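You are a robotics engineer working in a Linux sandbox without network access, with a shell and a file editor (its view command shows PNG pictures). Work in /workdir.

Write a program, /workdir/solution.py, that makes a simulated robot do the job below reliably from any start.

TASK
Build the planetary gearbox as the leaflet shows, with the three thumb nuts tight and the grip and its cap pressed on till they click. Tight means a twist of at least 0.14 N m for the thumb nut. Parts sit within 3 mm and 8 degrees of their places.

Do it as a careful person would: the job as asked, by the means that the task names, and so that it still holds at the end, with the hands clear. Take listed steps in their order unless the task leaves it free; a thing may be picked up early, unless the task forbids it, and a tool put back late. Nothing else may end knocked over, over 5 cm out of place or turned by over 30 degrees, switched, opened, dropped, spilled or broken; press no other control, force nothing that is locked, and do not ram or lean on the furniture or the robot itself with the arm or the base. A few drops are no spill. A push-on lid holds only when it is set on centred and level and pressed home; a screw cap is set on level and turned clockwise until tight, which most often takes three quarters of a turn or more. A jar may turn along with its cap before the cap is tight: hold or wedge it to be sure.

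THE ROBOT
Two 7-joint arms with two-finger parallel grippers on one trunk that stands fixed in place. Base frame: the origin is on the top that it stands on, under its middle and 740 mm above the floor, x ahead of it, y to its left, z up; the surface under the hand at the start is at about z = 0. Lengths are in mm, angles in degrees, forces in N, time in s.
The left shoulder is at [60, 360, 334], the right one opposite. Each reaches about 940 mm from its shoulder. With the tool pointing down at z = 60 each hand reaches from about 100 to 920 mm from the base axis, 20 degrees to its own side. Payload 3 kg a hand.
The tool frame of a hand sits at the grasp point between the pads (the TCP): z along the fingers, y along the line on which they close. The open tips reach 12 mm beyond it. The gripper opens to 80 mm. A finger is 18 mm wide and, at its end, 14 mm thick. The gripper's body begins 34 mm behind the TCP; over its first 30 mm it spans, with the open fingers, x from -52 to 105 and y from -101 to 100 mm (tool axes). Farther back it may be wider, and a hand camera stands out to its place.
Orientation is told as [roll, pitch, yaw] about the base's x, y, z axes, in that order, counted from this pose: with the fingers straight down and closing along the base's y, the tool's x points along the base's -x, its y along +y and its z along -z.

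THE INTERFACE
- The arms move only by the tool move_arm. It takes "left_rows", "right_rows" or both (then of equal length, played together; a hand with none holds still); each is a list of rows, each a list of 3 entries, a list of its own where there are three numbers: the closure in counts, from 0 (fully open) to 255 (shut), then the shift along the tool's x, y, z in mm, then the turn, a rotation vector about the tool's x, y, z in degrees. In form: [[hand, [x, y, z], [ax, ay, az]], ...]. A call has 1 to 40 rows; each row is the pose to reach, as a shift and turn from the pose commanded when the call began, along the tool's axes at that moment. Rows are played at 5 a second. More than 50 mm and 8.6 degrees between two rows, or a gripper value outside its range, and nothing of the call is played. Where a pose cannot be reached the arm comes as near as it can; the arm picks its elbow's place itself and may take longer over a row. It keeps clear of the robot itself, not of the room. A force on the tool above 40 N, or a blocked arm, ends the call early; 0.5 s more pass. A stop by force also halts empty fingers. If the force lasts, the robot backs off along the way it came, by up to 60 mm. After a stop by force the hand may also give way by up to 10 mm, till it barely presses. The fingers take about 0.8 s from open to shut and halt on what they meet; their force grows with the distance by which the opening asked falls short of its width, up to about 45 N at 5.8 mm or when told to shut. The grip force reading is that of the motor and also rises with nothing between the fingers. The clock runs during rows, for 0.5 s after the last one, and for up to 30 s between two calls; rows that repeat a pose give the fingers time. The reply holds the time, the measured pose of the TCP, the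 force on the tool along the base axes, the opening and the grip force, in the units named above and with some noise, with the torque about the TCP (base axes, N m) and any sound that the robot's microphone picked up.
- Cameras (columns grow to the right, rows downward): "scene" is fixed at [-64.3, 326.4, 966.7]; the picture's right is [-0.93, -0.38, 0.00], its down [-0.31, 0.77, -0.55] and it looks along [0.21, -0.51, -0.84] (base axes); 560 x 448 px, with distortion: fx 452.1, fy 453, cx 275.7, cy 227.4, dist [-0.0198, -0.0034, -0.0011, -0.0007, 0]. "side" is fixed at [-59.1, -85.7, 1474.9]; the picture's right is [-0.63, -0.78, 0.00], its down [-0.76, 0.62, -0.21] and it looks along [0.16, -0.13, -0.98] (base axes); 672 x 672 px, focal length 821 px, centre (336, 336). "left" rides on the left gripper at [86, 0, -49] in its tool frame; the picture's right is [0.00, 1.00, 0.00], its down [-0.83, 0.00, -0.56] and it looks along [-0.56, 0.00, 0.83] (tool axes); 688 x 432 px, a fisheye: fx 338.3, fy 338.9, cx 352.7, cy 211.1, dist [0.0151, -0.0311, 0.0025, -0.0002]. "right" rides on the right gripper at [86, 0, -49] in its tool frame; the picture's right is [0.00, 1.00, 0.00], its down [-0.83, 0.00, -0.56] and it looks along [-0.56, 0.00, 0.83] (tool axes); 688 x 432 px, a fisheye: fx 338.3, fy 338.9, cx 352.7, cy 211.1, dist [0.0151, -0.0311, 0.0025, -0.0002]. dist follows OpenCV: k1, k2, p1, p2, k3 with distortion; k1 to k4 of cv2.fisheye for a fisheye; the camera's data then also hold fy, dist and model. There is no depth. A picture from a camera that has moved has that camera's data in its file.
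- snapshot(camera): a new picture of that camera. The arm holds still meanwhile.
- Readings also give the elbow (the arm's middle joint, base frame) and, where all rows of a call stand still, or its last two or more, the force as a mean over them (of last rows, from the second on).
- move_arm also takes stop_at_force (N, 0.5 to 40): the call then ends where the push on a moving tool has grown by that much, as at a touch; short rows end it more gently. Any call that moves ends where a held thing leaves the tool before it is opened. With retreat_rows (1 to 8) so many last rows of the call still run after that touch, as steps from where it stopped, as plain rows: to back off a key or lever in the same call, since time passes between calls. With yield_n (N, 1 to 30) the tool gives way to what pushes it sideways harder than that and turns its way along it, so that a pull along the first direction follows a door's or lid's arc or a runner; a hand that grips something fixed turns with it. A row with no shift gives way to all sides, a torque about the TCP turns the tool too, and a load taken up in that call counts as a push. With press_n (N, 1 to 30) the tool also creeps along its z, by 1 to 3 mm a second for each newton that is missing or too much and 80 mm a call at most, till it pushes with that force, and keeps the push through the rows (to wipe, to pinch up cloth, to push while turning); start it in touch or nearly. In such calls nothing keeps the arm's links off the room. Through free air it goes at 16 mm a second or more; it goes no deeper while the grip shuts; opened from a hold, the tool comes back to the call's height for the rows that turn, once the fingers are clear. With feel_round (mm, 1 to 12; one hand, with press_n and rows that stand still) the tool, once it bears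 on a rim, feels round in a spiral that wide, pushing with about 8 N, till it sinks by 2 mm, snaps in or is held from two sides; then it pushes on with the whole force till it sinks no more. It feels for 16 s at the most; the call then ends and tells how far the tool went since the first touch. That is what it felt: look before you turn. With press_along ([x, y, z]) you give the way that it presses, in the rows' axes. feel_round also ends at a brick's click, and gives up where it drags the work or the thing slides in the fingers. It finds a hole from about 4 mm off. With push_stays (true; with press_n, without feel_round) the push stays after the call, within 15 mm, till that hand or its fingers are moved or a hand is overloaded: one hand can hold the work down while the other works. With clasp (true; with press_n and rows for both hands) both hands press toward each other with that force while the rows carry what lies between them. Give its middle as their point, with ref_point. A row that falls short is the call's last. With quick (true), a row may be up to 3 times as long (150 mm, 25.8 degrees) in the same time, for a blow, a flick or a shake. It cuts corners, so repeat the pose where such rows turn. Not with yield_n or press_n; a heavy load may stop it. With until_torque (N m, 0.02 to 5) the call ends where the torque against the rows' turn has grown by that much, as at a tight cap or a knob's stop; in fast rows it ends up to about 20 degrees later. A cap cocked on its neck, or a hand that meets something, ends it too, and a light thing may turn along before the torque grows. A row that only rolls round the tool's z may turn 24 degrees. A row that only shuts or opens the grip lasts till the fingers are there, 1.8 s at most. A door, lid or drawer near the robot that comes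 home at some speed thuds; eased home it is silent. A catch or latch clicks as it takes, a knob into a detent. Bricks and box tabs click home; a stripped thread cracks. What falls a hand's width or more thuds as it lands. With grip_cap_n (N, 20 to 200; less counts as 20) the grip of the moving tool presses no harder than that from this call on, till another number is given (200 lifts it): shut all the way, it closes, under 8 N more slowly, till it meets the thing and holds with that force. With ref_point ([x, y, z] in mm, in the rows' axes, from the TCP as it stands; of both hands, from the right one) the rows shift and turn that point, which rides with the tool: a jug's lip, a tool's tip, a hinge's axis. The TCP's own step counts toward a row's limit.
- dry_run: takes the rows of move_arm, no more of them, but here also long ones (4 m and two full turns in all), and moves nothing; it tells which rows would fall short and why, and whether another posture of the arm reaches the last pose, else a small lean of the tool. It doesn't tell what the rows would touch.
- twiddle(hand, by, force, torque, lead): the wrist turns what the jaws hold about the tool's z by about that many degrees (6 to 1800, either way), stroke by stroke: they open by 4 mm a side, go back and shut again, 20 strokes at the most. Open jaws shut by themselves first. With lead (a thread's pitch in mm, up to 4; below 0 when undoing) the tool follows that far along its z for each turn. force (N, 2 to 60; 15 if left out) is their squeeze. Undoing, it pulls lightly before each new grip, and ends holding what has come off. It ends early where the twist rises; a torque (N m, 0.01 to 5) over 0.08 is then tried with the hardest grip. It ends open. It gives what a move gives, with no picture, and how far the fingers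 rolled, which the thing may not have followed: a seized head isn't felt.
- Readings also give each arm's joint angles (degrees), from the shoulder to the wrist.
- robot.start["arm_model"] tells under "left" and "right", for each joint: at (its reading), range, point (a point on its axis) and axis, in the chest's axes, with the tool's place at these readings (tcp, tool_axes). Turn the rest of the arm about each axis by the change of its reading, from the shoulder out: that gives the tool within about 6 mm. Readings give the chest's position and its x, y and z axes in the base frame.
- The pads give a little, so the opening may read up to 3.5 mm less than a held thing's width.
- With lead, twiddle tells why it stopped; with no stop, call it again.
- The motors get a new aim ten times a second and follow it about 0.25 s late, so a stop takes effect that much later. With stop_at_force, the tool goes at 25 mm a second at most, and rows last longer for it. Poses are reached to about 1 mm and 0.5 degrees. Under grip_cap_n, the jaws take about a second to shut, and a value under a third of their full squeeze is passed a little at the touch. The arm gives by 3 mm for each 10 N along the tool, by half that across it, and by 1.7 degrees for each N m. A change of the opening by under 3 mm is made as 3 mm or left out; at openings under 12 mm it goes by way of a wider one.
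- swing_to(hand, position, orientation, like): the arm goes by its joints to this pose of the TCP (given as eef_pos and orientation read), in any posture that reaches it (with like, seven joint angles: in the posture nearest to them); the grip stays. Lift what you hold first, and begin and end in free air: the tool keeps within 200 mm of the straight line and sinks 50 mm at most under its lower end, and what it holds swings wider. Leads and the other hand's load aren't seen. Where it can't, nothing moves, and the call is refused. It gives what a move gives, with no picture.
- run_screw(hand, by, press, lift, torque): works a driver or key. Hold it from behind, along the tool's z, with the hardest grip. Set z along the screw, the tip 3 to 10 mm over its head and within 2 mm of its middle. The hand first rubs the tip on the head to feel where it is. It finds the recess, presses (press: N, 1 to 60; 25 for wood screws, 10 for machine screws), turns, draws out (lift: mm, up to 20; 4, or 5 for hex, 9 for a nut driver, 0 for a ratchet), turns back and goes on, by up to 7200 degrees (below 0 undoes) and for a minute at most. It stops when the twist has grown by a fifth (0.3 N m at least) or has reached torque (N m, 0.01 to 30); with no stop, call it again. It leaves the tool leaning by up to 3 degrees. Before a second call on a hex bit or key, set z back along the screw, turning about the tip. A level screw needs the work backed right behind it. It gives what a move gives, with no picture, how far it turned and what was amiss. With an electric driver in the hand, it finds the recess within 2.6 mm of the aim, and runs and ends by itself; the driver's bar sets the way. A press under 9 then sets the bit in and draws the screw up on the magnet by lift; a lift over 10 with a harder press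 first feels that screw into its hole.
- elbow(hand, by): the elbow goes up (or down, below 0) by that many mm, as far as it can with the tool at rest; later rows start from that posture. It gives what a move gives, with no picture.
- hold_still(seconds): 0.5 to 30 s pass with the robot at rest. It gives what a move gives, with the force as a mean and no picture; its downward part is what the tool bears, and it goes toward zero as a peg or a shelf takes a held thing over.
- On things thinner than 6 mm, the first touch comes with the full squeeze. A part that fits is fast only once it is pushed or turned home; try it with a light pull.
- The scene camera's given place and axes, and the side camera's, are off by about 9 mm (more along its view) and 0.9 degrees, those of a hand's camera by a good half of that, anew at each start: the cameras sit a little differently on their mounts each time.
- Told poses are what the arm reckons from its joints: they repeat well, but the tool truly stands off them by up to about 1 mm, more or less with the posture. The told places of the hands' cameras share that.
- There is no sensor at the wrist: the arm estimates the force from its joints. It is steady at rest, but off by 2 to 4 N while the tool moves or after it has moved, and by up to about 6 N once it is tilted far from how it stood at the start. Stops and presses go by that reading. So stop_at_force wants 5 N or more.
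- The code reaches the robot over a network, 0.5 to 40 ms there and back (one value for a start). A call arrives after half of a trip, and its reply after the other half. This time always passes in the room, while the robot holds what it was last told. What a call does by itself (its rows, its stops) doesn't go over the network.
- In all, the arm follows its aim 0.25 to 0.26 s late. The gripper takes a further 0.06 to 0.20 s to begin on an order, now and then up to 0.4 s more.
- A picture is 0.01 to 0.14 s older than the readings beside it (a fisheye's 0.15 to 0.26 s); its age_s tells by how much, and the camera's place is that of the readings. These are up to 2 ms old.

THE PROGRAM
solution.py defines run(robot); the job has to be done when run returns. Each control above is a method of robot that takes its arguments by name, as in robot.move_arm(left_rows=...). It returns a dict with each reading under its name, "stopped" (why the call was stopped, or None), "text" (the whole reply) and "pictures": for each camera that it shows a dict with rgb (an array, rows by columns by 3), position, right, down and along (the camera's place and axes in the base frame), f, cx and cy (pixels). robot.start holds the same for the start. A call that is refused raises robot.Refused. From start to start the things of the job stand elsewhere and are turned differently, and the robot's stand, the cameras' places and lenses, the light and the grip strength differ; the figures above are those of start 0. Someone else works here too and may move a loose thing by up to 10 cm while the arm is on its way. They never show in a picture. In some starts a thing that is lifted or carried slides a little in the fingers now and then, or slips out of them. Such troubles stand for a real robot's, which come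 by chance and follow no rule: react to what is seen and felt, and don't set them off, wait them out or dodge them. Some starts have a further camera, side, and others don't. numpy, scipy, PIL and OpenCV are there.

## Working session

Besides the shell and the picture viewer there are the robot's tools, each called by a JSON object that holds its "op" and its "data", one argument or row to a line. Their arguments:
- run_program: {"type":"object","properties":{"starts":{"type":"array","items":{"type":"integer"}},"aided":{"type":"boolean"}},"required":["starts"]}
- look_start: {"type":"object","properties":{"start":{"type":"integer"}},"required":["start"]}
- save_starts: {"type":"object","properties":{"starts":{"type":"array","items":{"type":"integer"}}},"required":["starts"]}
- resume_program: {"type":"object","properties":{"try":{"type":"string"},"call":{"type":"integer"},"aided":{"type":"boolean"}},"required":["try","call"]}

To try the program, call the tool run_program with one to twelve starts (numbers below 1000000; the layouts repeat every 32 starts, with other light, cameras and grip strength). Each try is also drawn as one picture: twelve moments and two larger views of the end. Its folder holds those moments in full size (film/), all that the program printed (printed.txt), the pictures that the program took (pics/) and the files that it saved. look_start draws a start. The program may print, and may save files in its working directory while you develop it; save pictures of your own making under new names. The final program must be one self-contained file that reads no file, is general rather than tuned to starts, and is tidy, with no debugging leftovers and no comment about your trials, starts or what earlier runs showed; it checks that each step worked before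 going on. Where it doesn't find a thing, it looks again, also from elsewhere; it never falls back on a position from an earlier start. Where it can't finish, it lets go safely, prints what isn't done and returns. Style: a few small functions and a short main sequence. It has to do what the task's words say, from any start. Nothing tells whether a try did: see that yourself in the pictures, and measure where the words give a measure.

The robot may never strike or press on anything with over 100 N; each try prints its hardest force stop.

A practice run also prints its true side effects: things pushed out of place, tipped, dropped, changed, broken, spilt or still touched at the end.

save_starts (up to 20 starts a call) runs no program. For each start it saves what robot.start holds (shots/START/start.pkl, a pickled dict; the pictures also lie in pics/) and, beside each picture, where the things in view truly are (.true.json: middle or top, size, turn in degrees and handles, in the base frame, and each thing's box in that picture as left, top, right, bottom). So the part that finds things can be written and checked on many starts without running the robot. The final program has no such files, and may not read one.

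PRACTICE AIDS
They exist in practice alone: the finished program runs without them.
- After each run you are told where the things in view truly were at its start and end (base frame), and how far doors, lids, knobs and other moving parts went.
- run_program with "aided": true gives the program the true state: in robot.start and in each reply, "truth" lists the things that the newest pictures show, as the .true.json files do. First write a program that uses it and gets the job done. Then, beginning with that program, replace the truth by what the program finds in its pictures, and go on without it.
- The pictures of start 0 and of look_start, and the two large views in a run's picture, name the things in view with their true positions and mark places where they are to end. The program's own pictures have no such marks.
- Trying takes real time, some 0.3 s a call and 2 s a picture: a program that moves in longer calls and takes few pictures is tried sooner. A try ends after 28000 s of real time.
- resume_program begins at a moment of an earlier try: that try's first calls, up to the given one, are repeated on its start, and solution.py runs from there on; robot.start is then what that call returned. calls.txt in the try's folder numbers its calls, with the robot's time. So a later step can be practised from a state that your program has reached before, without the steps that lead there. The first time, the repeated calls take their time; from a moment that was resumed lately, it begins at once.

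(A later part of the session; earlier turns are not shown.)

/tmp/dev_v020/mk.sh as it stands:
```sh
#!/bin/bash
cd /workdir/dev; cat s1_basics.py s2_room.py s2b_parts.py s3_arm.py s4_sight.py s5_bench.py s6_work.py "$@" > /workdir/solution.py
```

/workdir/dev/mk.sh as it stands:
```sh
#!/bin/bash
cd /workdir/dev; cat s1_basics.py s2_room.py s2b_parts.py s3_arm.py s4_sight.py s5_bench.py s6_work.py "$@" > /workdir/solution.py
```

```bash
cd /workdir/dev; cat ../runs/029_start144/out.txt | cut -c1-210
```

```text
PLAN cap [ 173.21 -367.6     0.  ] 1.00 left cost 17.2 lean -30 open 80 suits False
#302 l move_ grip t364.0 [319.7, -237.7, 95.9] [-0.2, 0.3, -60.0] F [-0.1, 0.3, 0.1] Mz 0.02 w 79.7 
#303 l swing approach t365.9 [262.7, -314.7, 133.3] [-9.1, -6.4, -112.8] F [1.0, -0.8, -0.3] Mz -0.09 w 79.7 
#304 l swing approach t367.9 [199.5, -386.5, 88.1] [-0.1, -30.1, -162.0] F [1.0, 0.4, 0.5] Mz -0.03 w 79.7 
#307 picture 0 approach q [ 54  61  29  70   6  54 -96]
#309 l move_ pick_up t371.2 [189.2, -390.2, 32.8] [-0.2, -30.1, -161.9] F [0.8, 0.1, -0.8] Mz -0.05 w 79.7 
#310 l move_ pick_up stop_at_force=10 t372.5 [183.3, -392.3, 19.9] [-0.2, -30.1, -161.9] F [0.6, -0.4, 0.5] Mz 0.01 w 79.7 
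#312 picture 1 pick_up q [ 57  69  29  65   5  50 -96]
   fit pick_up cap at [ 170.9  -368.37   -0.55] yaw 0.0 tilt [0. 0.] moved [-1.01 -0.42 -0.55] in tool [  6.49 -26.53  19.97] share [0.99 0.94]
#313 l move_ grip t375.3 [183.3, -392.3, 19.8] [-0.2, -30.1, -161.9] F [0.7, -0.3, 0.3] Mz 0.03 w 20.4 
#315 picture 2 pick_up q [ 57  69  29  65   5  50 -96]
   fit pick_up cap at [ 173.92 -395.18   -0.63] yaw -0.0 tilt [0. 0.] moved [-5.18 -1.58  0.  ] in tool [ 1.81 -0.1  22.69] share [0.67]
#316 l move_ retreat t377.9 [198.5, -387.0, 89.5] [-0.2, -30.1, -161.9] F [-0.3, 0.0, 0.8] Mz -0.02 w 20.4 
PRINT picked False
#317 l swing put_down t381.7 [244.3, -353.8, 406.3] [17.4, -9.2, -168.9] F [0.1, 0.3, -0.8] Mz -0.07 w 20.4 
#318 l swing put_down t384.3 [598.1, -10.0, 345.7] [9.4, -0.3, -157.9] F [0.2, 0.7, -0.2] Mz -0.1 w 20.4 
#319 l swing put_down t386.9 [604.3, 437.1, 286.4] [1.4, -1.6, -147.0] F [-0.7, 1.3, 0.3] Mz 0.12 w 20.4 
#320 l swing put_down t388.8 [488.4, 280.3, 90.0] [-0.1, -29.7, -150.1] F [0.7, -0.9, 0.5] Mz -0.1 w 20.4 
#323 picture 3 put_down q [ -24   22   28  132    8   54 -151]
#324 l move_ put_down stop_at_force=10 t395.0 [474.8, 272.8, 26.9] [-0.1, -29.7, -150.1] F [0.8, -1.0, 0.4] Mz -0.1 w 20.4 
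#325 l move_ put_down stop_at_force=6 t396.9 [474.8, 272.7, 19.9] [-0.1, -29.7, -150.1] F [-0.3, -0.8, 0.1] Mz -0.05 w 20.4 
#326 l move_ grip t398.2 [474.9, 272.7, 19.8] [-0.1, -30.2, -150.1] F [0.1, -0.6, 0.2] Mz 0.05 w 32.5 
#327 l move_ retreat t399.7 [488.4, 281.2, 90.1] [0.0, -30.0, -150.1] F [1.2, 0.1, 0.0] Mz -0.24 w 32.5 
#328 l swing close_ups t401.4 [512.5, 302.9, 127.5] [-0.6, -27.7, -149.8] F [-0.3, 0.3, 0.0] Mz 0.14 w 32.5 
#329 l swing close_ups t403.3 [556.3, 330.6, 294.6] [-16.0, -8.1, -100.0] F [0.4, -0.2, 0.3] Mz -0.07 w 32.5 
#330 l swing close_ups t405.2 [527.5, 342.7, 486.4] [-6.9, 5.2, -51.2] F [0.9, -1.6, 0.2] Mz -0.17 w 32.5 
#331 l swing close_ups t407.1 [418.8, 361.8, 657.8] [0.3, -0.1, 0.4] F [-0.7, -0.1, -1.2] Mz -0.08 w 32.5 
#332 l swing close_ups t407.8 [421.7, 359.8, 657.5] [0.0, -0.2, -0.2] F [-1.5, 0.4, -0.1] Mz 0.08 w 32.5 
#333 r swing close_ups t410.1 [430.1, 206.8, 183.1] [0.1, 0.3, 60.1] F [-0.3, -0.3, -0.1] Mz -0.03 w 32.2 
#336 picture 4 close_ups q [57 32  0 96  0 52 -3]
#337 r swing close_ups t413.4 [472.3, 272.3, 99.7] [0.2, 0.3, 60.0] F [-0.3, -0.8, -0.8] Mz 0.11 w 32.2 
#340 picture 5 close_ups q [56 54  0 70  0 56 -3]
#341 r swing close_ups t416.4 [473.4, 270.6, 100.1] [0.1, 0.1, 15.0] F [-0.7, 0.0, 0.8] Mz 0.07 w 32.2 
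#342 r swing close_ups t418.1 [473.3, 269.5, 99.7] [0.1, 0.0, -30.1] F [-0.1, 0.0, -0.5] Mz 0.16 w 32.2 
#345 picture 6 close_ups q [57 53  0 72  0 55 86]
#346 r swing close_ups t421.5 [473.1, 269.8, 100.0] [0.1, 0.0, 30.1] F [-0.9, 0.4, 0.6] Mz 0.0 w 32.2 
#347 r swing close_ups t423.6 [471.5, 270.5, 100.2] [0.0, 0.1, 89.9] F [-1.5, -0.1, -2.1] Mz 0.27 w 32.2 
#348 r swing close_ups t425.7 [470.2, 271.0, 100.2] [0.0, 0.1, 149.9] F [0.0, 0.1, -1.0] Mz 0.13 w 32.2 
#351 picture 7 close_ups q [ 55  53   3  72  -3  55 -92]
   fit examine cap at [473.02 271.26   9.9 ] yaw -63.0 tilt [-0.05 -0.89] moved [-0.19  0.39  0.61] in tool [ 2.2  -1.56 90.51] share [1.   0.97 1.  ]
   fit examine cap at [473.01 271.14  -1.02] yaw -63.6 tilt [0.07 0.4 ] moved [-0.96 -1.71  5.55] in tool [  2.24  -1.45 101.42] share [1.   0.97 1.  ]
   fit examine cap at [472.66 270.74  15.  ] yaw -53.3 tilt [-0. -0.] moved [-0.93 -1.12 -0.  ] in tool [ 2.16 -0.92 85.4 ] share [0.39 0.35 0.34]
   fit examine cap at [472.95 271.06   0.  ] yaw -73.2 tilt [0. 0.] moved [-0.64 -0.8   0.  ] in tool [  2.23  -1.34 100.4 ] share [1.   0.99 1.  ]
EXAMINE cap [472.95 271.06   7.5 ] tilt 0 score 1.00 low 0.0 TRUE [('centre cap', [473.0, 271.0, 8.0], 0)]
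PLAN cap [472.95 271.06   0.  ] 1.00 left cost 1.7 lean 0 open 34 suits True
#352 l move_ grip t429.6 [421.7, 359.6, 657.0] [0.1, -0.1, 0.0] F [-1.4, 0.2, 0.0] Mz 0.04 w 32.5 
#353 r swing approach t432.1 [619.3, -56.7, 446.5] [-0.7, 0.8, 74.8] F [-1.4, 0.5, -1.7] Mz 0.04 w 32.2 
#354 r swing approach t434.1 [421.4, -359.8, 656.7] [0.0, -0.2, -0.4] F [-0.3, 0.3, -0.6] Mz 0.05 w 32.2 
#355 l swing approach t435.9 [566.7, 305.6, 357.2] [-0.1, 0.1, -6.4] F [0.6, -1.1, 1.8] Mz 0.04 w 32.5 
#356 l swing approach t437.7 [473.4, 270.9, 85.8] [0.1, -0.2, -13.0] F [0.5, 0.2, 0.3] Mz -0.01 w 32.5 
#359 picture 8 approach q [ 12  10   0 152  -1  18   0]
#361 l move_ pick_up t440.9 [471.2, 271.7, 32.2] [0.1, -0.1, -14.9] F [1.6, 0.2, -0.1] Mz 0.04 w 32.5 
#362 l move_ pick_up stop_at_force=10 t442.4 [472.2, 271.7, 15.8] [0.1, -0.1, -14.9] F [1.5, 0.2, 0.3] Mz 0.06 w 32.5 
#364 picture 9 pick_up q [ 12  23   0 149  -2   8  -2]
   fit pick_up cap at [472.53 271.68  -0.51] yaw -75.0 tilt [0. 0.] moved [ 0.47 -0.26 -0.51] in tool [-0.49  0.08 16.12] share [0.95 0.73]
#365 l move_ grip t444.7 [472.0, 271.7, 15.6] [0.1, -0.1, -14.9] F [1.6, 0.1, 0.5] Mz 0.06 w 20.9 
#367 picture 10 pick_up q [ 12  23   0 149  -2   8  -2]
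   fit pick_up cap at [472.63 271.81  -0.51] yaw -75.0 tilt [0. 0.] moved [0.1  0.13 0.  ] in tool [-0.55  0.24 16.12] share [0.93]
#368 l move_ retreat t447.3 [471.3, 272.2, 85.6] [0.1, -0.1, -14.9] F [-0.3, 0.5, 0.5] Mz 0.09 w 20.9 
PRINT picked True
#369 l swing put_down t450.2 [464.9, 267.1, 86.0] [0.1, -0.2, 0.0] F [0.2, 0.1, -0.1] Mz -0.02 w 20.9 
#372 picture 11 put_down q [ 14   9  -1 153   0  18  13]
#373 l move_ put_down stop_at_force=10 t454.3 [465.4, 267.5, 52.2] [0.1, -0.2, -0.1] F [0.5, 0.3, -0.5] Mz 0.04 w 0.0 {'stopped': 'stopped in row 12 (left hand): the held thing left the tool; the commanded pose
#374 l move_ retreat t455.4 [464.9, 268.0, 85.7] [0.1, -0.2, -0.1] F [0.5, 1.1, -0.2] Mz -0.14 w 0.0 
#375 l swing park t457.2 [563.9, 303.4, 357.1] [0.1, -0.2, -0.1] F [0.5, 0.4, 0.2] Mz -0.15 w 0.0 
#376 l swing park t459.0 [422.1, 360.0, 657.3] [0.1, -0.3, 0.0] F [-0.3, -0.8, -0.2] Mz -0.05 w 0.0 
```

```bash
cd /workdir/dev
./mk.sh devlib.py
```

```text
(no output)
```

{"op": "run_program", "data": {
  "starts": [193,194,195,196,198,200,201,203,204,205,206,207],
  "aided": true
}}

```text
start 193: the program ran to its end; ended at 1064 s after 591 calls; force stops 0; side effects: none; picture: runs/030_start193/film.png
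truly, at the start (base frame, mm): skate bearing middle [185.0, -51.0, 19.0], turned -125.0 degrees; skate bearing middle [164.0, -81.0, 19.0], turned -125.0 degrees; skate bearing middle [144.0, -110.0, 19.0], turned -125.0 degrees; skate bearing middle [124.0, -140.0, 19.0], turned -125.0 degrees; sun gear middle [336.0, -268.0, 23.0], turned 82.0 degrees; planet gear middle [464.0, 4.0, 12.0], turned -47.0 degrees; planet gear middle [347.0, -384.0, 12.0], turned -139.0 degrees; planet gear middle [470.0, -350.0, 12.0], turned 174.0 degrees; ring gear middle [323.0, 229.0, 8.0], turned 49.0 degrees; three-armed bridge middle [135.0, 93.0, 13.0], turned -9.0 degrees; thumb nut middle [485.0, 130.0, 7.0], turned -146.0 degrees; thumb nut middle [473.0, 356.0, 7.0], turned -136.0 degrees; thumb nut middle [409.0, 394.0, 7.0], turned 26.0 degrees; hand grip middle [468.0, -102.0, 18.0], turned -134.0 degrees; centre cap middle [220.0, -281.0, 8.0], turned -9.0 degrees; gearbox leaflet middle [628.0, 30.0, 133.0], turned -93.0 degrees
truly, at the end (base frame, mm): skate bearing middle [340.0, 0.0, 18.0], turned -95.0 degrees; skate bearing middle [382.0, 0.0, 18.0], turned -79.0 degrees; skate bearing middle [319.0, 36.0, 18.0], turned -95.0 degrees; skate bearing middle [319.0, -36.0, 18.0], turned -108.0 degrees; sun gear middle [340.0, 0.0, 36.0], turned 90.0 degrees; planet gear middle [382.0, 0.0, 26.0], turned -31.0 degrees; planet gear middle [319.0, 36.0, 26.0], turned -118.0 degrees; planet gear middle [319.0, -36.0, 26.0], turned -150.0 degrees; ring gear middle [340.0, 0.0, 20.0], turned 30.0 degrees; three-armed bridge middle [351.0, 0.0, 34.0], turned -90.0 degrees; thumb nut middle [382.0, 0.0, 54.0], turned -131.0 degrees; thumb nut middle [319.0, 36.0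, 54.0], turned -178.0 degrees; thumb nut middle [319.0, -36.0, 54.0], turned -20.0 degrees; hand grip middle [340.0, 0.0, 65.0], turned -90.0 degrees; centre cap middle [340.0, 0.0, 83.0], turned 51.0 degrees
#588 built

start 194: the program ran to its end; ended at 1109 s after 598 calls; force stops 0; side effects: none; picture: runs/030_start194/film.png
truly, at the start (base frame, mm): skate bearing middle [158.0, -91.0, 19.0], turned -56.0 degrees; skate bearing middle [178.0, -120.0, 19.0], turned -56.0 degrees; skate bearing middle [198.0, -150.0, 19.0], turned -56.0 degrees; skate bearing middle [219.0, -180.0, 19.0], turned -56.0 degrees; sun gear middle [419.0, 34.0, 23.0], turned -88.0 degrees; planet gear middle [382.0, -237.0, 12.0], turned -83.0 degrees; planet gear middle [272.0, -317.0, 12.0], turned -53.0 degrees; planet gear middle [439.0, 191.0, 12.0], turned 152.0 degrees; ring gear middle [251.0, 303.0, 8.0], turned -33.0 degrees; three-armed bridge middle [132.0, 66.0, 13.0], turned -43.0 degrees; thumb nut middle [324.0, 460.0, 7.0], turned -37.0 degrees; thumb nut middle [412.0, 254.0, 7.0], turned -89.0 degrees; thumb nut middle [435.0, 95.0, 7.0], turned 173.0 degrees; hand grip middle [354.0, -96.0, 18.0], turned -155.0 degrees; centre cap middle [459.0, -43.0, 8.0], turned 170.0 degrees; gearbox leaflet middle [593.0, 83.0, 133.0], turned -91.0 degrees
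truly, at the end (base frame, mm): skate bearing middle [332.0, 50.0, 18.0], turned -26.0 degrees; skate bearing middle [269.0, 86.0, 18.0], turned -40.0 degrees; skate bearing middle [269.0, 14.0, 18.0], turned -56.0 degrees; skate bearing middle [290.0, 50.0, 18.0], turned -44.0 degrees; sun gear middle [290.0, 50.0, 36.0], turned -120.0 degrees; planet gear middle [269.0, 86.0, 26.0], turned -58.0 degrees; planet gear middle [270.0, 14.0, 26.0], turned -120.0 degrees; planet gear middle [332.0, 50.0, 26.0], turned 150.0 degrees; ring gear middle [289.0, 49.0, 20.0], turned -60.0 degrees; three-armed bridge middle [285.0, 40.0, 34.0], turned 150.0 degrees; thumb nut middle [269.0, 14.0, 54.0], turned 5.0 degrees; thumb nut middle [269.0, 86.0, 54.0], turned -74.0 degrees; thumb nut middle [332.0, 50.0, 54.0], turned -168.0 degrees; hand grip middle [290.0, 50.0, 65.0], turned -90.0 degrees; centre cap middle [290.0, 50.0, 83.0], turned 140.0 degrees
#596 built

start 195: the program ran to its end; ended at 1435 s after 791 calls; force stops 0; side effects: none; picture: runs/030_start195/film.png
truly, at the start (base frame, mm): skate bearing middle [326.0, -234.0, 19.0], turned -101.0 degrees; skate bearing middle [319.0, -270.0, 19.0], turned -101.0 degrees; skate bearing middle [312.0, -305.0, 19.0], turned -101.0 degrees; skate bearing middle [305.0, -340.0, 19.0], turned -101.0 degrees; sun gear middle [270.0, 138.0, 23.0], turned -96.0 degrees; planet gear middle [231.0, 16.0, 12.0], turned 62.0 degrees; planet gear middle [206.0, -248.0, 12.0], turned 109.0 degrees; planet gear middle [451.0, -72.0, 12.0], turned 68.0 degrees; ring gear middle [276.0, 321.0, 8.0], turned 169.0 degrees; three-armed bridge middle [463.0, 61.0, 13.0], turned -179.0 degrees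; thumb nut middle [14.0, 208.0, 7.0], turned -10.0 degrees; thumb nut middle [497.0, 135.0, 7.0], turned -9.0 degrees; thumb nut middle [430.0, 406.0, 7.0], turned -123.0 degrees; hand grip middle [468.0, -226.0, 18.0], turned 148.0 degrees; centre cap middle [302.0, -159.0, 8.0], turned 2.0 degrees; gearbox leaflet middle [639.0, 12.0, 133.0], turned -92.0 degrees
truly, at the end (base frame, mm): skate bearing middle [319.0, -37.0, 18.0], turned -144.0 degrees; skate bearing middle [340.0, 0.0, 18.0], turned -94.0 degrees; skate bearing middle [382.0, 0.0, 18.0], turned -82.0 degrees; skate bearing middle [319.0, 37.0, 18.0], turned -73.0 degrees; sun gear middle [340.0, 0.0, 36.0], turned -92.0 degrees; planet gear middle [319.0, 37.0, 26.0], turned 154.0 degrees; planet gear middle [319.0, -37.0, 26.0], turned 120.0 degrees; planet gear middle [382.0, 0.0, 26.0], turned 30.0 degrees; ring gear middle [340.0, -1.0, 20.0], turned 150.0 degrees; three-armed bridge middle [335.0, -10.0, 34.0], turned 150.0 degrees; thumb nut middle [319.0, -36.0, 54.0], turned 122.0 degrees; thumb nut middle [382.0, 0.0, 54.0], turned 8.0 degrees; thumb nut middle [319.0, 36.0, 54.0], turned 178.0 degrees; hand grip middle [340.0, 0.0, 65.0], turned -150.0 degrees; centre cap middle [340.0, 0.0, 83.0], turned 17.0 degrees
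#130 Trying again, since stopped (left hand): the held thing left the tool; the commanded pose is now the measured 
#585 Trying again, since the thumb nut is not between the fingers.
#625 Trying again, since stopped (left hand): the arm was blocked (arm near the robot's body); the commanded pose i
#627 Trying again, since stopped (left hand): the arm was blocked (arm near the robot's body); the commanded pose i
#629 Trying again, since stopped (left hand): the arm was blocked (arm near the robot's body); the commanded pose i
#784 built

start 196: the program ran to its end; ended at 1230 s after 691 calls; force stops 0; side effects: none; picture: runs/030_start196/film.png
truly, at the start (base frame, mm): skate bearing middle [133.0, 153.0, 19.0], turned -98.0 degrees; skate bearing middle [128.0, 117.0, 19.0], turned -98.0 degrees; skate bearing middle [123.0, 82.0, 19.0], turned -98.0 degrees; skate bearing middle [118.0, 46.0, 19.0], turned -98.0 degrees; sun gear middle [432.0, 49.0, 23.0], turned -92.0 degrees; planet gear middle [169.0, -202.0, 12.0], turned -144.0 degrees; planet gear middle [354.0, 49.0, 12.0], turned -1.0 degrees; planet gear middle [462.0, 227.0, 12.0], turned -58.0 degrees; ring gear middle [413.0, 401.0, 8.0], turned -4.0 degrees; three-armed bridge middle [243.0, 264.0, 13.0], turned 167.0 degrees; thumb nut middle [241.0, 531.0, 7.0], turned 101.0 degrees; thumb nut middle [238.0, 350.0, 7.0], turned -30.0 degrees; thumb nut middle [559.0, 460.0, 7.0], turned 78.0 degrees; hand grip middle [432.0, -57.0, 18.0], turned 92.0 degrees; centre cap middle [233.0, 3.0, 8.0], turned -64.0 degrees; gearbox leaflet middle [634.0, 194.0, 133.0], turned -88.0 degrees
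truly, at the end (base frame, mm): skate bearing middle [340.0, 200.0, 18.0], turned -112.0 degrees; skate bearing middle [382.0, 200.0, 18.0], turned -158.0 degrees; skate bearing middle [319.0, 236.0, 18.0], turned -124.0 degrees; skate bearing middle [319.0, 164.0, 18.0], turned -113.0 degrees; sun gear middle [340.0, 200.0, 36.0], turned -89.0 degrees; planet gear middle [319.0, 164.0, 26.0], turned -150.0 degrees; planet gear middle [382.0, 200.0, 26.0], turned -32.0 degrees; planet gear middle [319.0, 236.0, 26.0], turned 1.0 degrees; ring gear middle [340.0, 199.0, 20.0], turned 0.0 degrees; three-armed bridge middle [335.0, 191.0, 34.0], turned 150.0 degrees; thumb nut middle [382.0, 200.0, 54.0], turned 163.0 degrees; thumb nut middle [319.0, 236.0, 54.0], turned -75.0 degrees; thumb nut middle [319.0, 164.0, 54.0], turned -71.0 degrees; hand grip middle [340.0, 200.0, 65.0], turned 150.0 degrees; centre cap middle [340.0, 200.0, 83.0], turned -79.0 degrees
#690 built

start 198: the program ran to its end; ended at 1327 s after 745 calls; force stops 0; side effects: none; picture: runs/030_start198/film.png
truly, at the start (base frame, mm): skate bearing middle [217.0, -207.0, 19.0], turned -93.0 degrees; skate bearing middle [215.0, -243.0, 19.0], turned -93.0 degrees; skate bearing middle [213.0, -279.0, 19.0], turned -93.0 degrees; skate bearing middle [212.0, -315.0, 19.0], turned -93.0 degrees; sun gear middle [272.0, -447.0, 23.0], turned -121.0 degrees; planet gear middle [156.0, -91.0, 12.0], turned 68.0 degrees; planet gear middle [323.0, -154.0, 12.0], turned 64.0 degrees; planet gear middle [305.0, -234.0, 12.0], turned -127.0 degrees; ring gear middle [-2.0, 167.0, 8.0], turned 48.0 degrees; three-armed bridge middle [299.0, 294.0, 13.0], turned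 -7.0 degrees; thumb nut middle [379.0, 210.0, 7.0], turned 45.0 degrees; thumb nut middle [201.0, 425.0, 7.0], turned -5.0 degrees; thumb nut middle [171.0, -24.0, 7.0], turned 32.0 degrees; hand grip middle [66.0, -112.0, 18.0], turned -48.0 degrees; centre cap middle [277.0, -308.0, 8.0], turned -100.0 degrees; gearbox leaflet middle [530.0, -18.0, 133.0], turned -85.0 degrees
truly, at the end (base frame, mm): skate bearing middle [290.0, -50.0, 18.0], turned -79.0 degrees; skate bearing middle [332.0, -50.0, 18.0], turned -33.0 degrees; skate bearing middle [269.0, -13.0, 18.0], turned -36.0 degrees; skate bearing middle [269.0, -86.0, 18.0], turned -33.0 degrees; sun gear middle [290.0, -50.0, 36.0], turned -90.0 degrees; planet gear middle [269.0, -86.0, 26.0], turned 30.0 degrees; planet gear middle [332.0, -50.0, 26.0], turned -31.0 degrees; planet gear middle [269.0, -14.0, 26.0], turned -117.0 degrees; ring gear middle [289.0, -51.0, 20.0], turned 0.0 degrees; three-armed bridge middle [301.0, -50.0, 34.0], turned -90.0 degrees; thumb nut middle [269.0, -14.0, 54.0], turned 92.0 degrees; thumb nut middle [269.0, -86.0, 54.0], turned -50.0 degrees; thumb nut middle [332.0, -50.0, 54.0], turned 34.0 degrees; hand grip middle [290.0, -50.0, 65.0], turned 120.0 degrees; centre cap middle [290.0, -50.0, 83.0], turned -100.0 degrees
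#739 built

start 200: the program ran to its end; ended at 1102 s after 600 calls; force stops 0; side effects: none; picture: runs/030_start200/film.png
truly, at the start (base frame, mm): skate bearing middle [252.0, -37.0, 19.0], turned -67.0 degrees; skate bearing middle [266.0, -70.0, 19.0], turned -67.0 degrees; skate bearing middle [280.0, -104.0, 19.0], turned -67.0 degrees; skate bearing middle [294.0, -137.0, 19.0], turned -67.0 degrees; sun gear middle [145.0, -71.0, 23.0], turned 84.0 degrees; planet gear middle [172.0, 150.0, 12.0], turned -138.0 degrees; planet gear middle [417.0, -201.0, 12.0], turned 169.0 degrees; planet gear middle [405.0, 225.0, 12.0], turned 30.0 degrees; ring gear middle [256.0, 356.0, 8.0], turned -7.0 degrees; three-armed bridge middle [369.0, 572.0, 13.0], turned -159.0 degrees; thumb nut middle [550.0, 374.0, 7.0], turned 148.0 degrees; thumb nut middle [242.0, 480.0, 7.0], turned 161.0 degrees; thumb nut middle [512.0, 321.0, 7.0], turned 101.0 degrees; hand grip middle [205.0, -237.0, 18.0], turned 61.0 degrees; centre cap middle [409.0, -308.0, 8.0], turned -109.0 degrees; gearbox leaflet middle [642.0, 92.0, 133.0], turned -90.0 degrees
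truly, at the end (base frame, mm): skate bearing middle [382.0, 100.0, 18.0], turned -36.0 degrees; skate bearing middle [319.0, 136.0, 18.0], turned -38.0 degrees; skate bearing middle [340.0, 100.0, 18.0], turned -67.0 degrees; skate bearing middle [319.0, 63.0, 18.0], turned -81.0 degrees; sun gear middle [340.0, 100.0, 36.0], turned 120.0 degrees; planet gear middle [319.0, 63.0, 26.0], turned -150.0 degrees; planet gear middle [319.0, 136.0, 26.0], turned -179.0 degrees; planet gear middle [382.0, 100.0, 26.0], turned 60.0 degrees; ring gear middle [339.0, 100.0, 20.0], turned -20.0 degrees; three-armed bridge middle [335.0, 91.0, 34.0], turned 150.0 degrees; thumb nut middle [319.0, 136.0, 54.0], turned 122.0 degrees; thumb nut middle [319.0, 64.0, 54.0], turned -167.0 degrees; thumb nut middle [382.0, 100.0, 54.0], turned 87.0 degrees; hand grip middle [340.0, 100.0, 65.0], turned 119.0 degrees; centre cap middle [340.0, 100.0, 83.0], turned -95.0 degrees
#598 built

start 201: the program ran to its end; ended at 1221 s after 672 calls; force stops 0; side effects: none; picture: runs/030_start201/film.png
truly, at the start (base frame, mm): skate bearing middle [197.0, -124.0, 19.0], turned -122.0 degrees; skate bearing middle [178.0, -155.0, 19.0], turned -122.0 degrees; skate bearing middle [159.0, -185.0, 19.0], turned -122.0 degrees; skate bearing middle [140.0, -216.0, 19.0], turned -122.0 degrees; sun gear middle [483.0, -254.0, 23.0], turned 88.0 degrees; planet gear middle [407.0, -208.0, 12.0], turned 94.0 degrees; planet gear middle [431.0, -106.0, 12.0], turned 42.0 degrees; planet gear middle [457.0, 10.0, 12.0], turned 115.0 degrees; ring gear middle [310.0, 223.0, 8.0], turned -88.0 degrees; three-armed bridge middle [314.0, 476.0, 13.0], turned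 90.0 degrees; thumb nut middle [440.0, 355.0, 7.0], turned -116.0 degrees; thumb nut middle [63.0, 151.0, 7.0], turned -138.0 degrees; thumb nut middle [236.0, 103.0, 7.0], turned -118.0 degrees; hand grip middle [219.0, 6.0, 18.0], turned 138.0 degrees; centre cap middle [331.0, -313.0, 8.0], turned 8.0 degrees; gearbox leaflet middle [622.0, 28.0, 133.0], turned -89.0 degrees
truly, at the end (base frame, mm): skate bearing middle [340.0, 0.0, 18.0], turned -92.0 degrees; skate bearing middle [382.0, 0.0, 18.0], turned -78.0 degrees; skate bearing middle [319.0, 36.0, 18.0], turned -98.0 degrees; skate bearing middle [319.0, -36.0, 18.0], turned -104.0 degrees; sun gear middle [340.0, 0.0, 36.0], turned 60.0 degrees; planet gear middle [319.0, -36.0, 26.0], turned 59.0 degrees; planet gear middle [382.0, 0.0, 26.0], turned 91.0 degrees; planet gear middle [319.0, 36.0, 26.0], turned 90.0 degrees; ring gear middle [340.0, 1.0, 20.0], turned -20.0 degrees; three-armed bridge middle [335.0, 9.0, 34.0], turned 30.0 degrees; thumb nut middle [382.0, 0.0, 54.0], turned -158.0 degrees; thumb nut middle [319.0, -36.0, 54.0], turned 163.0 degrees; thumb nut middle [319.0, 36.0, 54.0], turned -113.0 degrees; hand grip middle [340.0, 0.0, 65.0], turned 121.0 degrees; centre cap middle [340.0, 0.0, 83.0], turned 23.0 degrees
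#670 built

start 203: the program ran to its end; ended at 1203 s after 654 calls; force stops 0; side effects: none; picture: runs/030_start203/film.png
truly, at the start (base frame, mm): skate bearing middle [246.0, -202.0, 19.0], turned -93.0 degrees; skate bearing middle [244.0, -238.0, 19.0], turned -93.0 degrees; skate bearing middle [242.0, -274.0, 19.0], turned -93.0 degrees; skate bearing middle [240.0, -310.0, 19.0], turned -93.0 degrees; sun gear middle [369.0, -164.0, 23.0], turned -136.0 degrees; planet gear middle [410.0, -417.0, 12.0], turned -11.0 degrees; planet gear middle [88.0, -164.0, 12.0], turned 68.0 degrees; planet gear middle [376.0, -270.0, 12.0], turned -175.0 degrees; ring gear middle [294.0, 193.0, 8.0], turned -3.0 degrees; three-armed bridge middle [455.0, 149.0, 13.0], turned 120.0 degrees; thumb nut middle [40.0, 144.0, 7.0], turned 56.0 degrees; thumb nut middle [281.0, 372.0, 7.0], turned -176.0 degrees; thumb nut middle [468.0, 283.0, 7.0], turned 13.0 degrees; hand grip middle [472.0, -16.0, 18.0], turned 162.0 degrees; centre cap middle [190.0, -63.0, 8.0], turned 0.0 degrees; printed pot middle [660.0, -420.0, 35.0], turned -90.0 degrees
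truly, at the end (base frame, mm): skate bearing middle [340.0, 0.0, 18.0], turned -78.0 degrees; skate bearing middle [382.0, 0.0, 18.0], turned -56.0 degrees; skate bearing middle [319.0, 36.0, 18.0], turned -33.0 degrees; skate bearing middle [319.0, -37.0, 18.0], turned -34.0 degrees; sun gear middle [340.0, 0.0, 36.0], turned -119.0 degrees; planet gear middle [319.0, 37.0, 26.0], turned 90.0 degrees; planet gear middle [319.0, -36.0, 26.0], turned 60.0 degrees; planet gear middle [382.0, 0.0, 26.0], turned -120.0 degrees; ring gear middle [340.0, 1.0, 20.0], turned 70.0 degrees; three-armed bridge middle [335.0, 9.0, 34.0], turned 30.0 degrees; thumb nut middle [319.0, -36.0, 54.0], turned 118.0 degrees; thumb nut middle [319.0, 36.0, 54.0], turned -177.0 degrees; thumb nut middle [382.0, 0.0, 54.0], turned -17.0 degrees; hand grip middle [340.0, 0.0, 65.0], turned 149.0 degrees; centre cap middle [340.0, 0.0, 83.0], turned 15.0 degrees
#650 built

start 204: the program ran to its end; ended at 1280 s after 751 calls; force stops 0; side effects: none; picture: runs/030_start204/film.png
truly, at the start (base frame, mm): skate bearing middle [117.0, -50.0, 19.0], turned -90.0 degrees; skate bearing middle [117.0, -86.0, 19.0], turned -90.0 degrees; skate bearing middle [117.0, -122.0, 19.0], turned -90.0 degrees; skate bearing middle [116.0, -158.0, 19.0], turned -90.0 degrees; sun gear middle [449.0, -15.0, 23.0], turned -131.0 degrees; planet gear middle [399.0, -256.0, 12.0], turned -63.0 degrees; planet gear middle [165.0, -263.0, 12.0], turned -72.0 degrees; planet gear middle [221.0, -53.0, 12.0], turned 89.0 degrees; ring gear middle [232.0, 206.0, 8.0], turned -167.0 degrees; three-armed bridge middle [458.0, 105.0, 13.0], turned 106.0 degrees; thumb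 nut middle [179.0, 75.0, 7.0], turned -116.0 degrees; thumb nut middle [359.0, 120.0, 7.0], turned -56.0 degrees; thumb nut middle [269.0, 416.0, 7.0], turned -76.0 degrees; hand grip middle [410.0, -372.0, 18.0], turned 9.0 degrees; centre cap middle [471.0, -298.0, 8.0], turned -125.0 degrees; gearbox leaflet middle [636.0, 17.0, 133.0], turned -89.0 degrees
truly, at the end (base frame, mm): skate bearing middle [319.0, -36.0, 18.0], turned -90.0 degrees; skate bearing middle [382.0, 0.0, 18.0], turned -45.0 degrees; skate bearing middle [340.0, 0.0, 18.0], turned -61.0 degrees; skate bearing middle [319.0, 36.0, 18.0], turned -57.0 degrees; sun gear middle [340.0, 0.0, 36.0], turned -121.0 degrees; planet gear middle [319.0, 36.0, 26.0], turned -60.0 degrees; planet gear middle [319.0, -36.0, 26.0], turned -150.0 degrees; planet gear middle [382.0, 0.0, 26.0], turned 121.0 degrees; ring gear middle [339.0, 1.0, 20.0], turned -140.0 degrees; three-armed bridge middle [335.0, 9.0, 34.0], turned 30.0 degrees; thumb nut middle [319.0, 36.0, 54.0], turned -115.0 degrees; thumb nut middle [382.0, 0.0, 54.0], turned -38.0 degrees; thumb nut middle [319.0, -36.0, 54.0], turned -166.0 degrees; hand grip middle [340.0, 0.0, 65.0], turned 90.0 degrees; centre cap middle [340.0, 0.0, 83.0], turned -80.0 degrees
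#398 Trying again, since the ring gear is not between the fingers.
#432 Trying again, since the ring gear has tipped in the fingers.
#749 built

start 205: the program ran to its end; ended at 1324 s after 695 calls; force stops 0; side effects: none; picture: runs/030_start205/film.png
truly, at the start (base frame, mm): skate bearing middle [255.0, -278.0, 19.0], turned -90.0 degrees; skate bearing middle [255.0, -314.0, 19.0], turned -90.0 degrees; skate bearing middle [256.0, -350.0, 19.0], turned -90.0 degrees; skate bearing middle [256.0, -386.0, 19.0], turned -90.0 degrees; sun gear middle [159.0, -63.0, 23.0], turned 97.0 degrees; planet gear middle [208.0, -470.0, 12.0], turned 48.0 degrees; planet gear middle [492.0, -423.0, 12.0], turned 47.0 degrees; planet gear middle [371.0, -341.0, 12.0], turned -165.0 degrees; ring gear middle [298.0, 84.0, 8.0], turned -170.0 degrees; three-armed bridge middle [466.0, -49.0, 13.0], turned 96.0 degrees; thumb nut middle [135.0, 240.0, 7.0], turned -14.0 degrees; thumb nut middle [478.0, 201.0, 7.0], turned 168.0 degrees; thumb nut middle [97.0, 62.0, 7.0], turned -112.0 degrees; hand grip middle [457.0, -540.0, 18.0], turned 54.0 degrees; centre cap middle [153.0, -192.0, 8.0], turned 127.0 degrees; gearbox leaflet middle [630.0, -126.0, 133.0], turned -90.0 degrees
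truly, at the end (base frame, mm): skate bearing middle [340.0, -100.0, 18.0], turned -45.0 degrees; skate bearing middle [382.0, -100.0, 18.0], turned -13.0 degrees; skate bearing middle [319.0, -136.0, 18.0], turned -36.0 degrees; skate bearing middle [319.0, -64.0, 18.0], turned -89.0 degrees; sun gear middle [340.0, -100.0, 36.0], turned 120.0 degrees; planet gear middle [320.0, -136.0, 26.0], turned 150.0 degrees; planet gear middle [319.0, -64.0, 26.0], turned 151.0 degrees; planet gear middle [382.0, -100.0, 26.0], turned -120.0 degrees; ring gear middle [340.0, -100.0, 20.0], turned -150.0 degrees; three-armed bridge middle [335.0, -91.0, 34.0], turned 30.0 degrees; thumb nut middle [319.0, -136.0, 54.0], turned 0.0 degrees; thumb nut middle [382.0, -100.0, 54.0], turned 141.0 degrees; thumb nut middle [319.0, -64.0, 54.0], turned 126.0 degrees; hand grip middle [340.0, -100.0, 65.0], turned 149.0 degrees; centre cap middle [340.0, -100.0, 83.0], turned 142.0 degrees
#689 built

start 206: the program ran to its end; ended at 1255 s after 687 calls; force stops 0; side effects: none; picture: runs/030_start206/film.png
truly, at the start (base frame, mm): skate bearing middle [161.0, -48.0, 19.0], turned -87.0 degrees; skate bearing middle [163.0, -84.0, 19.0], turned -87.0 degrees; skate bearing middle [165.0, -120.0, 19.0], turned -87.0 degrees; skate bearing middle [167.0, -156.0, 19.0], turned -87.0 degrees; sun gear middle [110.0, 72.0, 23.0], turned -23.0 degrees; planet gear middle [78.0, -208.0, 12.0], turned -15.0 degrees; planet gear middle [500.0, -164.0, 12.0], turned 125.0 degrees; planet gear middle [346.0, -237.0, 12.0], turned 70.0 degrees; ring gear middle [319.0, 490.0, 8.0], turned 7.0 degrees; three-armed bridge middle [280.0, 194.0, 13.0],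 turned -153.0 degrees; thumb nut middle [198.0, 391.0, 7.0], turned -75.0 degrees; thumb nut middle [83.0, 165.0, 7.0], turned 172.0 degrees; thumb nut middle [171.0, 215.0, 7.0], turned -118.0 degrees; hand grip middle [303.0, -147.0, 18.0], turned 115.0 degrees; centre cap middle [365.0, -154.0, 8.0], turned -69.0 degrees; gearbox leaflet middle [555.0, 149.0, 133.0], turned -89.0 degrees
truly, at the end (base frame, mm): skate bearing middle [332.0, 50.0, 18.0], turned -57.0 degrees; skate bearing middle [290.0, 50.0, 18.0], turned -72.0 degrees; skate bearing middle [269.0, 87.0, 18.0], turned -56.0 degrees; skate bearing middle [269.0, 14.0, 18.0], turned -79.0 degrees; sun gear middle [290.0, 50.0, 36.0], turned -151.0 degrees; planet gear middle [269.0, 14.0, 26.0], turned -31.0 degrees; planet gear middle [332.0, 50.0, 26.0], turned 91.0 degrees; planet gear middle [269.0, 87.0, 26.0], turned 90.0 degrees; ring gear middle [290.0, 51.0, 20.0], turned 20.0 degrees; three-armed bridge middle [301.0, 50.0, 34.0], turned -90.0 degrees; thumb nut middle [269.0, 14.0, 54.0], turned -45.0 degrees; thumb nut middle [269.0, 86.0, 54.0], turned 125.0 degrees; thumb nut middle [332.0, 50.0, 54.0], turned -162.0 degrees; hand grip middle [290.0, 50.0, 65.0], turned 120.0 degrees; centre cap middle [290.0, 50.0, 83.0], turned -69.0 degrees
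#685 built

start 207: the program ran to its end; ended at 1385 s after 832 calls; force stops 0; side effects: none; picture: runs/030_start207/film.png
truly, at the start (base frame, mm): skate bearing middle [191.0, -95.0, 19.0], turned -94.0 degrees; skate bearing middle [188.0, -131.0, 19.0], turned -94.0 degrees; skate bearing middle [186.0, -167.0, 19.0], turned -94.0 degrees; skate bearing middle [183.0, -203.0, 19.0], turned -94.0 degrees; sun gear middle [69.0, 141.0, 23.0], turned 144.0 degrees; planet gear middle [358.0, -186.0, 12.0], turned 103.0 degrees; planet gear middle [360.0, -94.0, 12.0], turned 123.0 degrees; planet gear middle [54.0, -202.0, 12.0], turned 174.0 degrees; ring gear middle [257.0, 282.0, 8.0], turned -7.0 degrees; three-armed bridge middle [468.0, 303.0, 13.0], turned -65.0 degrees; thumb nut middle [100.0, 225.0, 7.0], turned -169.0 degrees; thumb nut middle [307.0, 414.0, 7.0], turned -132.0 degrees; thumb nut middle [439.0, 433.0, 7.0], turned 157.0 degrees; hand grip middle [76.0, -106.0, 18.0], turned -65.0 degrees; centre cap middle [164.0, -273.0, 8.0], turned -162.0 degrees; gearbox leaflet middle [569.0, -15.0, 133.0], turned -87.0 degrees
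truly, at the end (base frame, mm): skate bearing middle [290.0, 50.0, 18.0], turned -74.0 degrees; skate bearing middle [332.0, 50.0, 18.0], turned -57.0 degrees; skate bearing middle [269.0, 87.0, 18.0], turned -38.0 degrees; skate bearing middle [269.0, 14.0, 18.0], turned -80.0 degrees; sun gear middle [290.0, 50.0, 36.0], turned 90.0 degrees; planet gear middle [269.0, 87.0, 26.0], turned -179.0 degrees; planet gear middle [332.0, 50.0, 26.0], turned 89.0 degrees; planet gear middle [269.0, 14.0, 26.0], turned 150.0 degrees; ring gear middle [290.0, 50.0, 20.0], turned -30.0 degrees; three-armed bridge middle [301.0, 50.0, 34.0], turned -90.0 degrees; thumb nut middle [269.0, 14.0, 54.0], turned -119.0 degrees; thumb nut middle [269.0, 86.0, 54.0], turned -39.0 degrees; thumb nut middle [332.0, 50.0, 54.0], turned 97.0 degrees; hand grip middle [290.0, 50.0, 65.0], turned 90.0 degrees; centre cap middle [290.0, 50.0, 83.0], turned -146.0 degrees
#185 Trying again, since stopped in row 5 (left hand): the held thing left the tool; the commanded pose is now the 
#469 Trying again, since stopped in row 6 (right hand): the held thing left the tool; the commanded pose is now the
#826 built
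```

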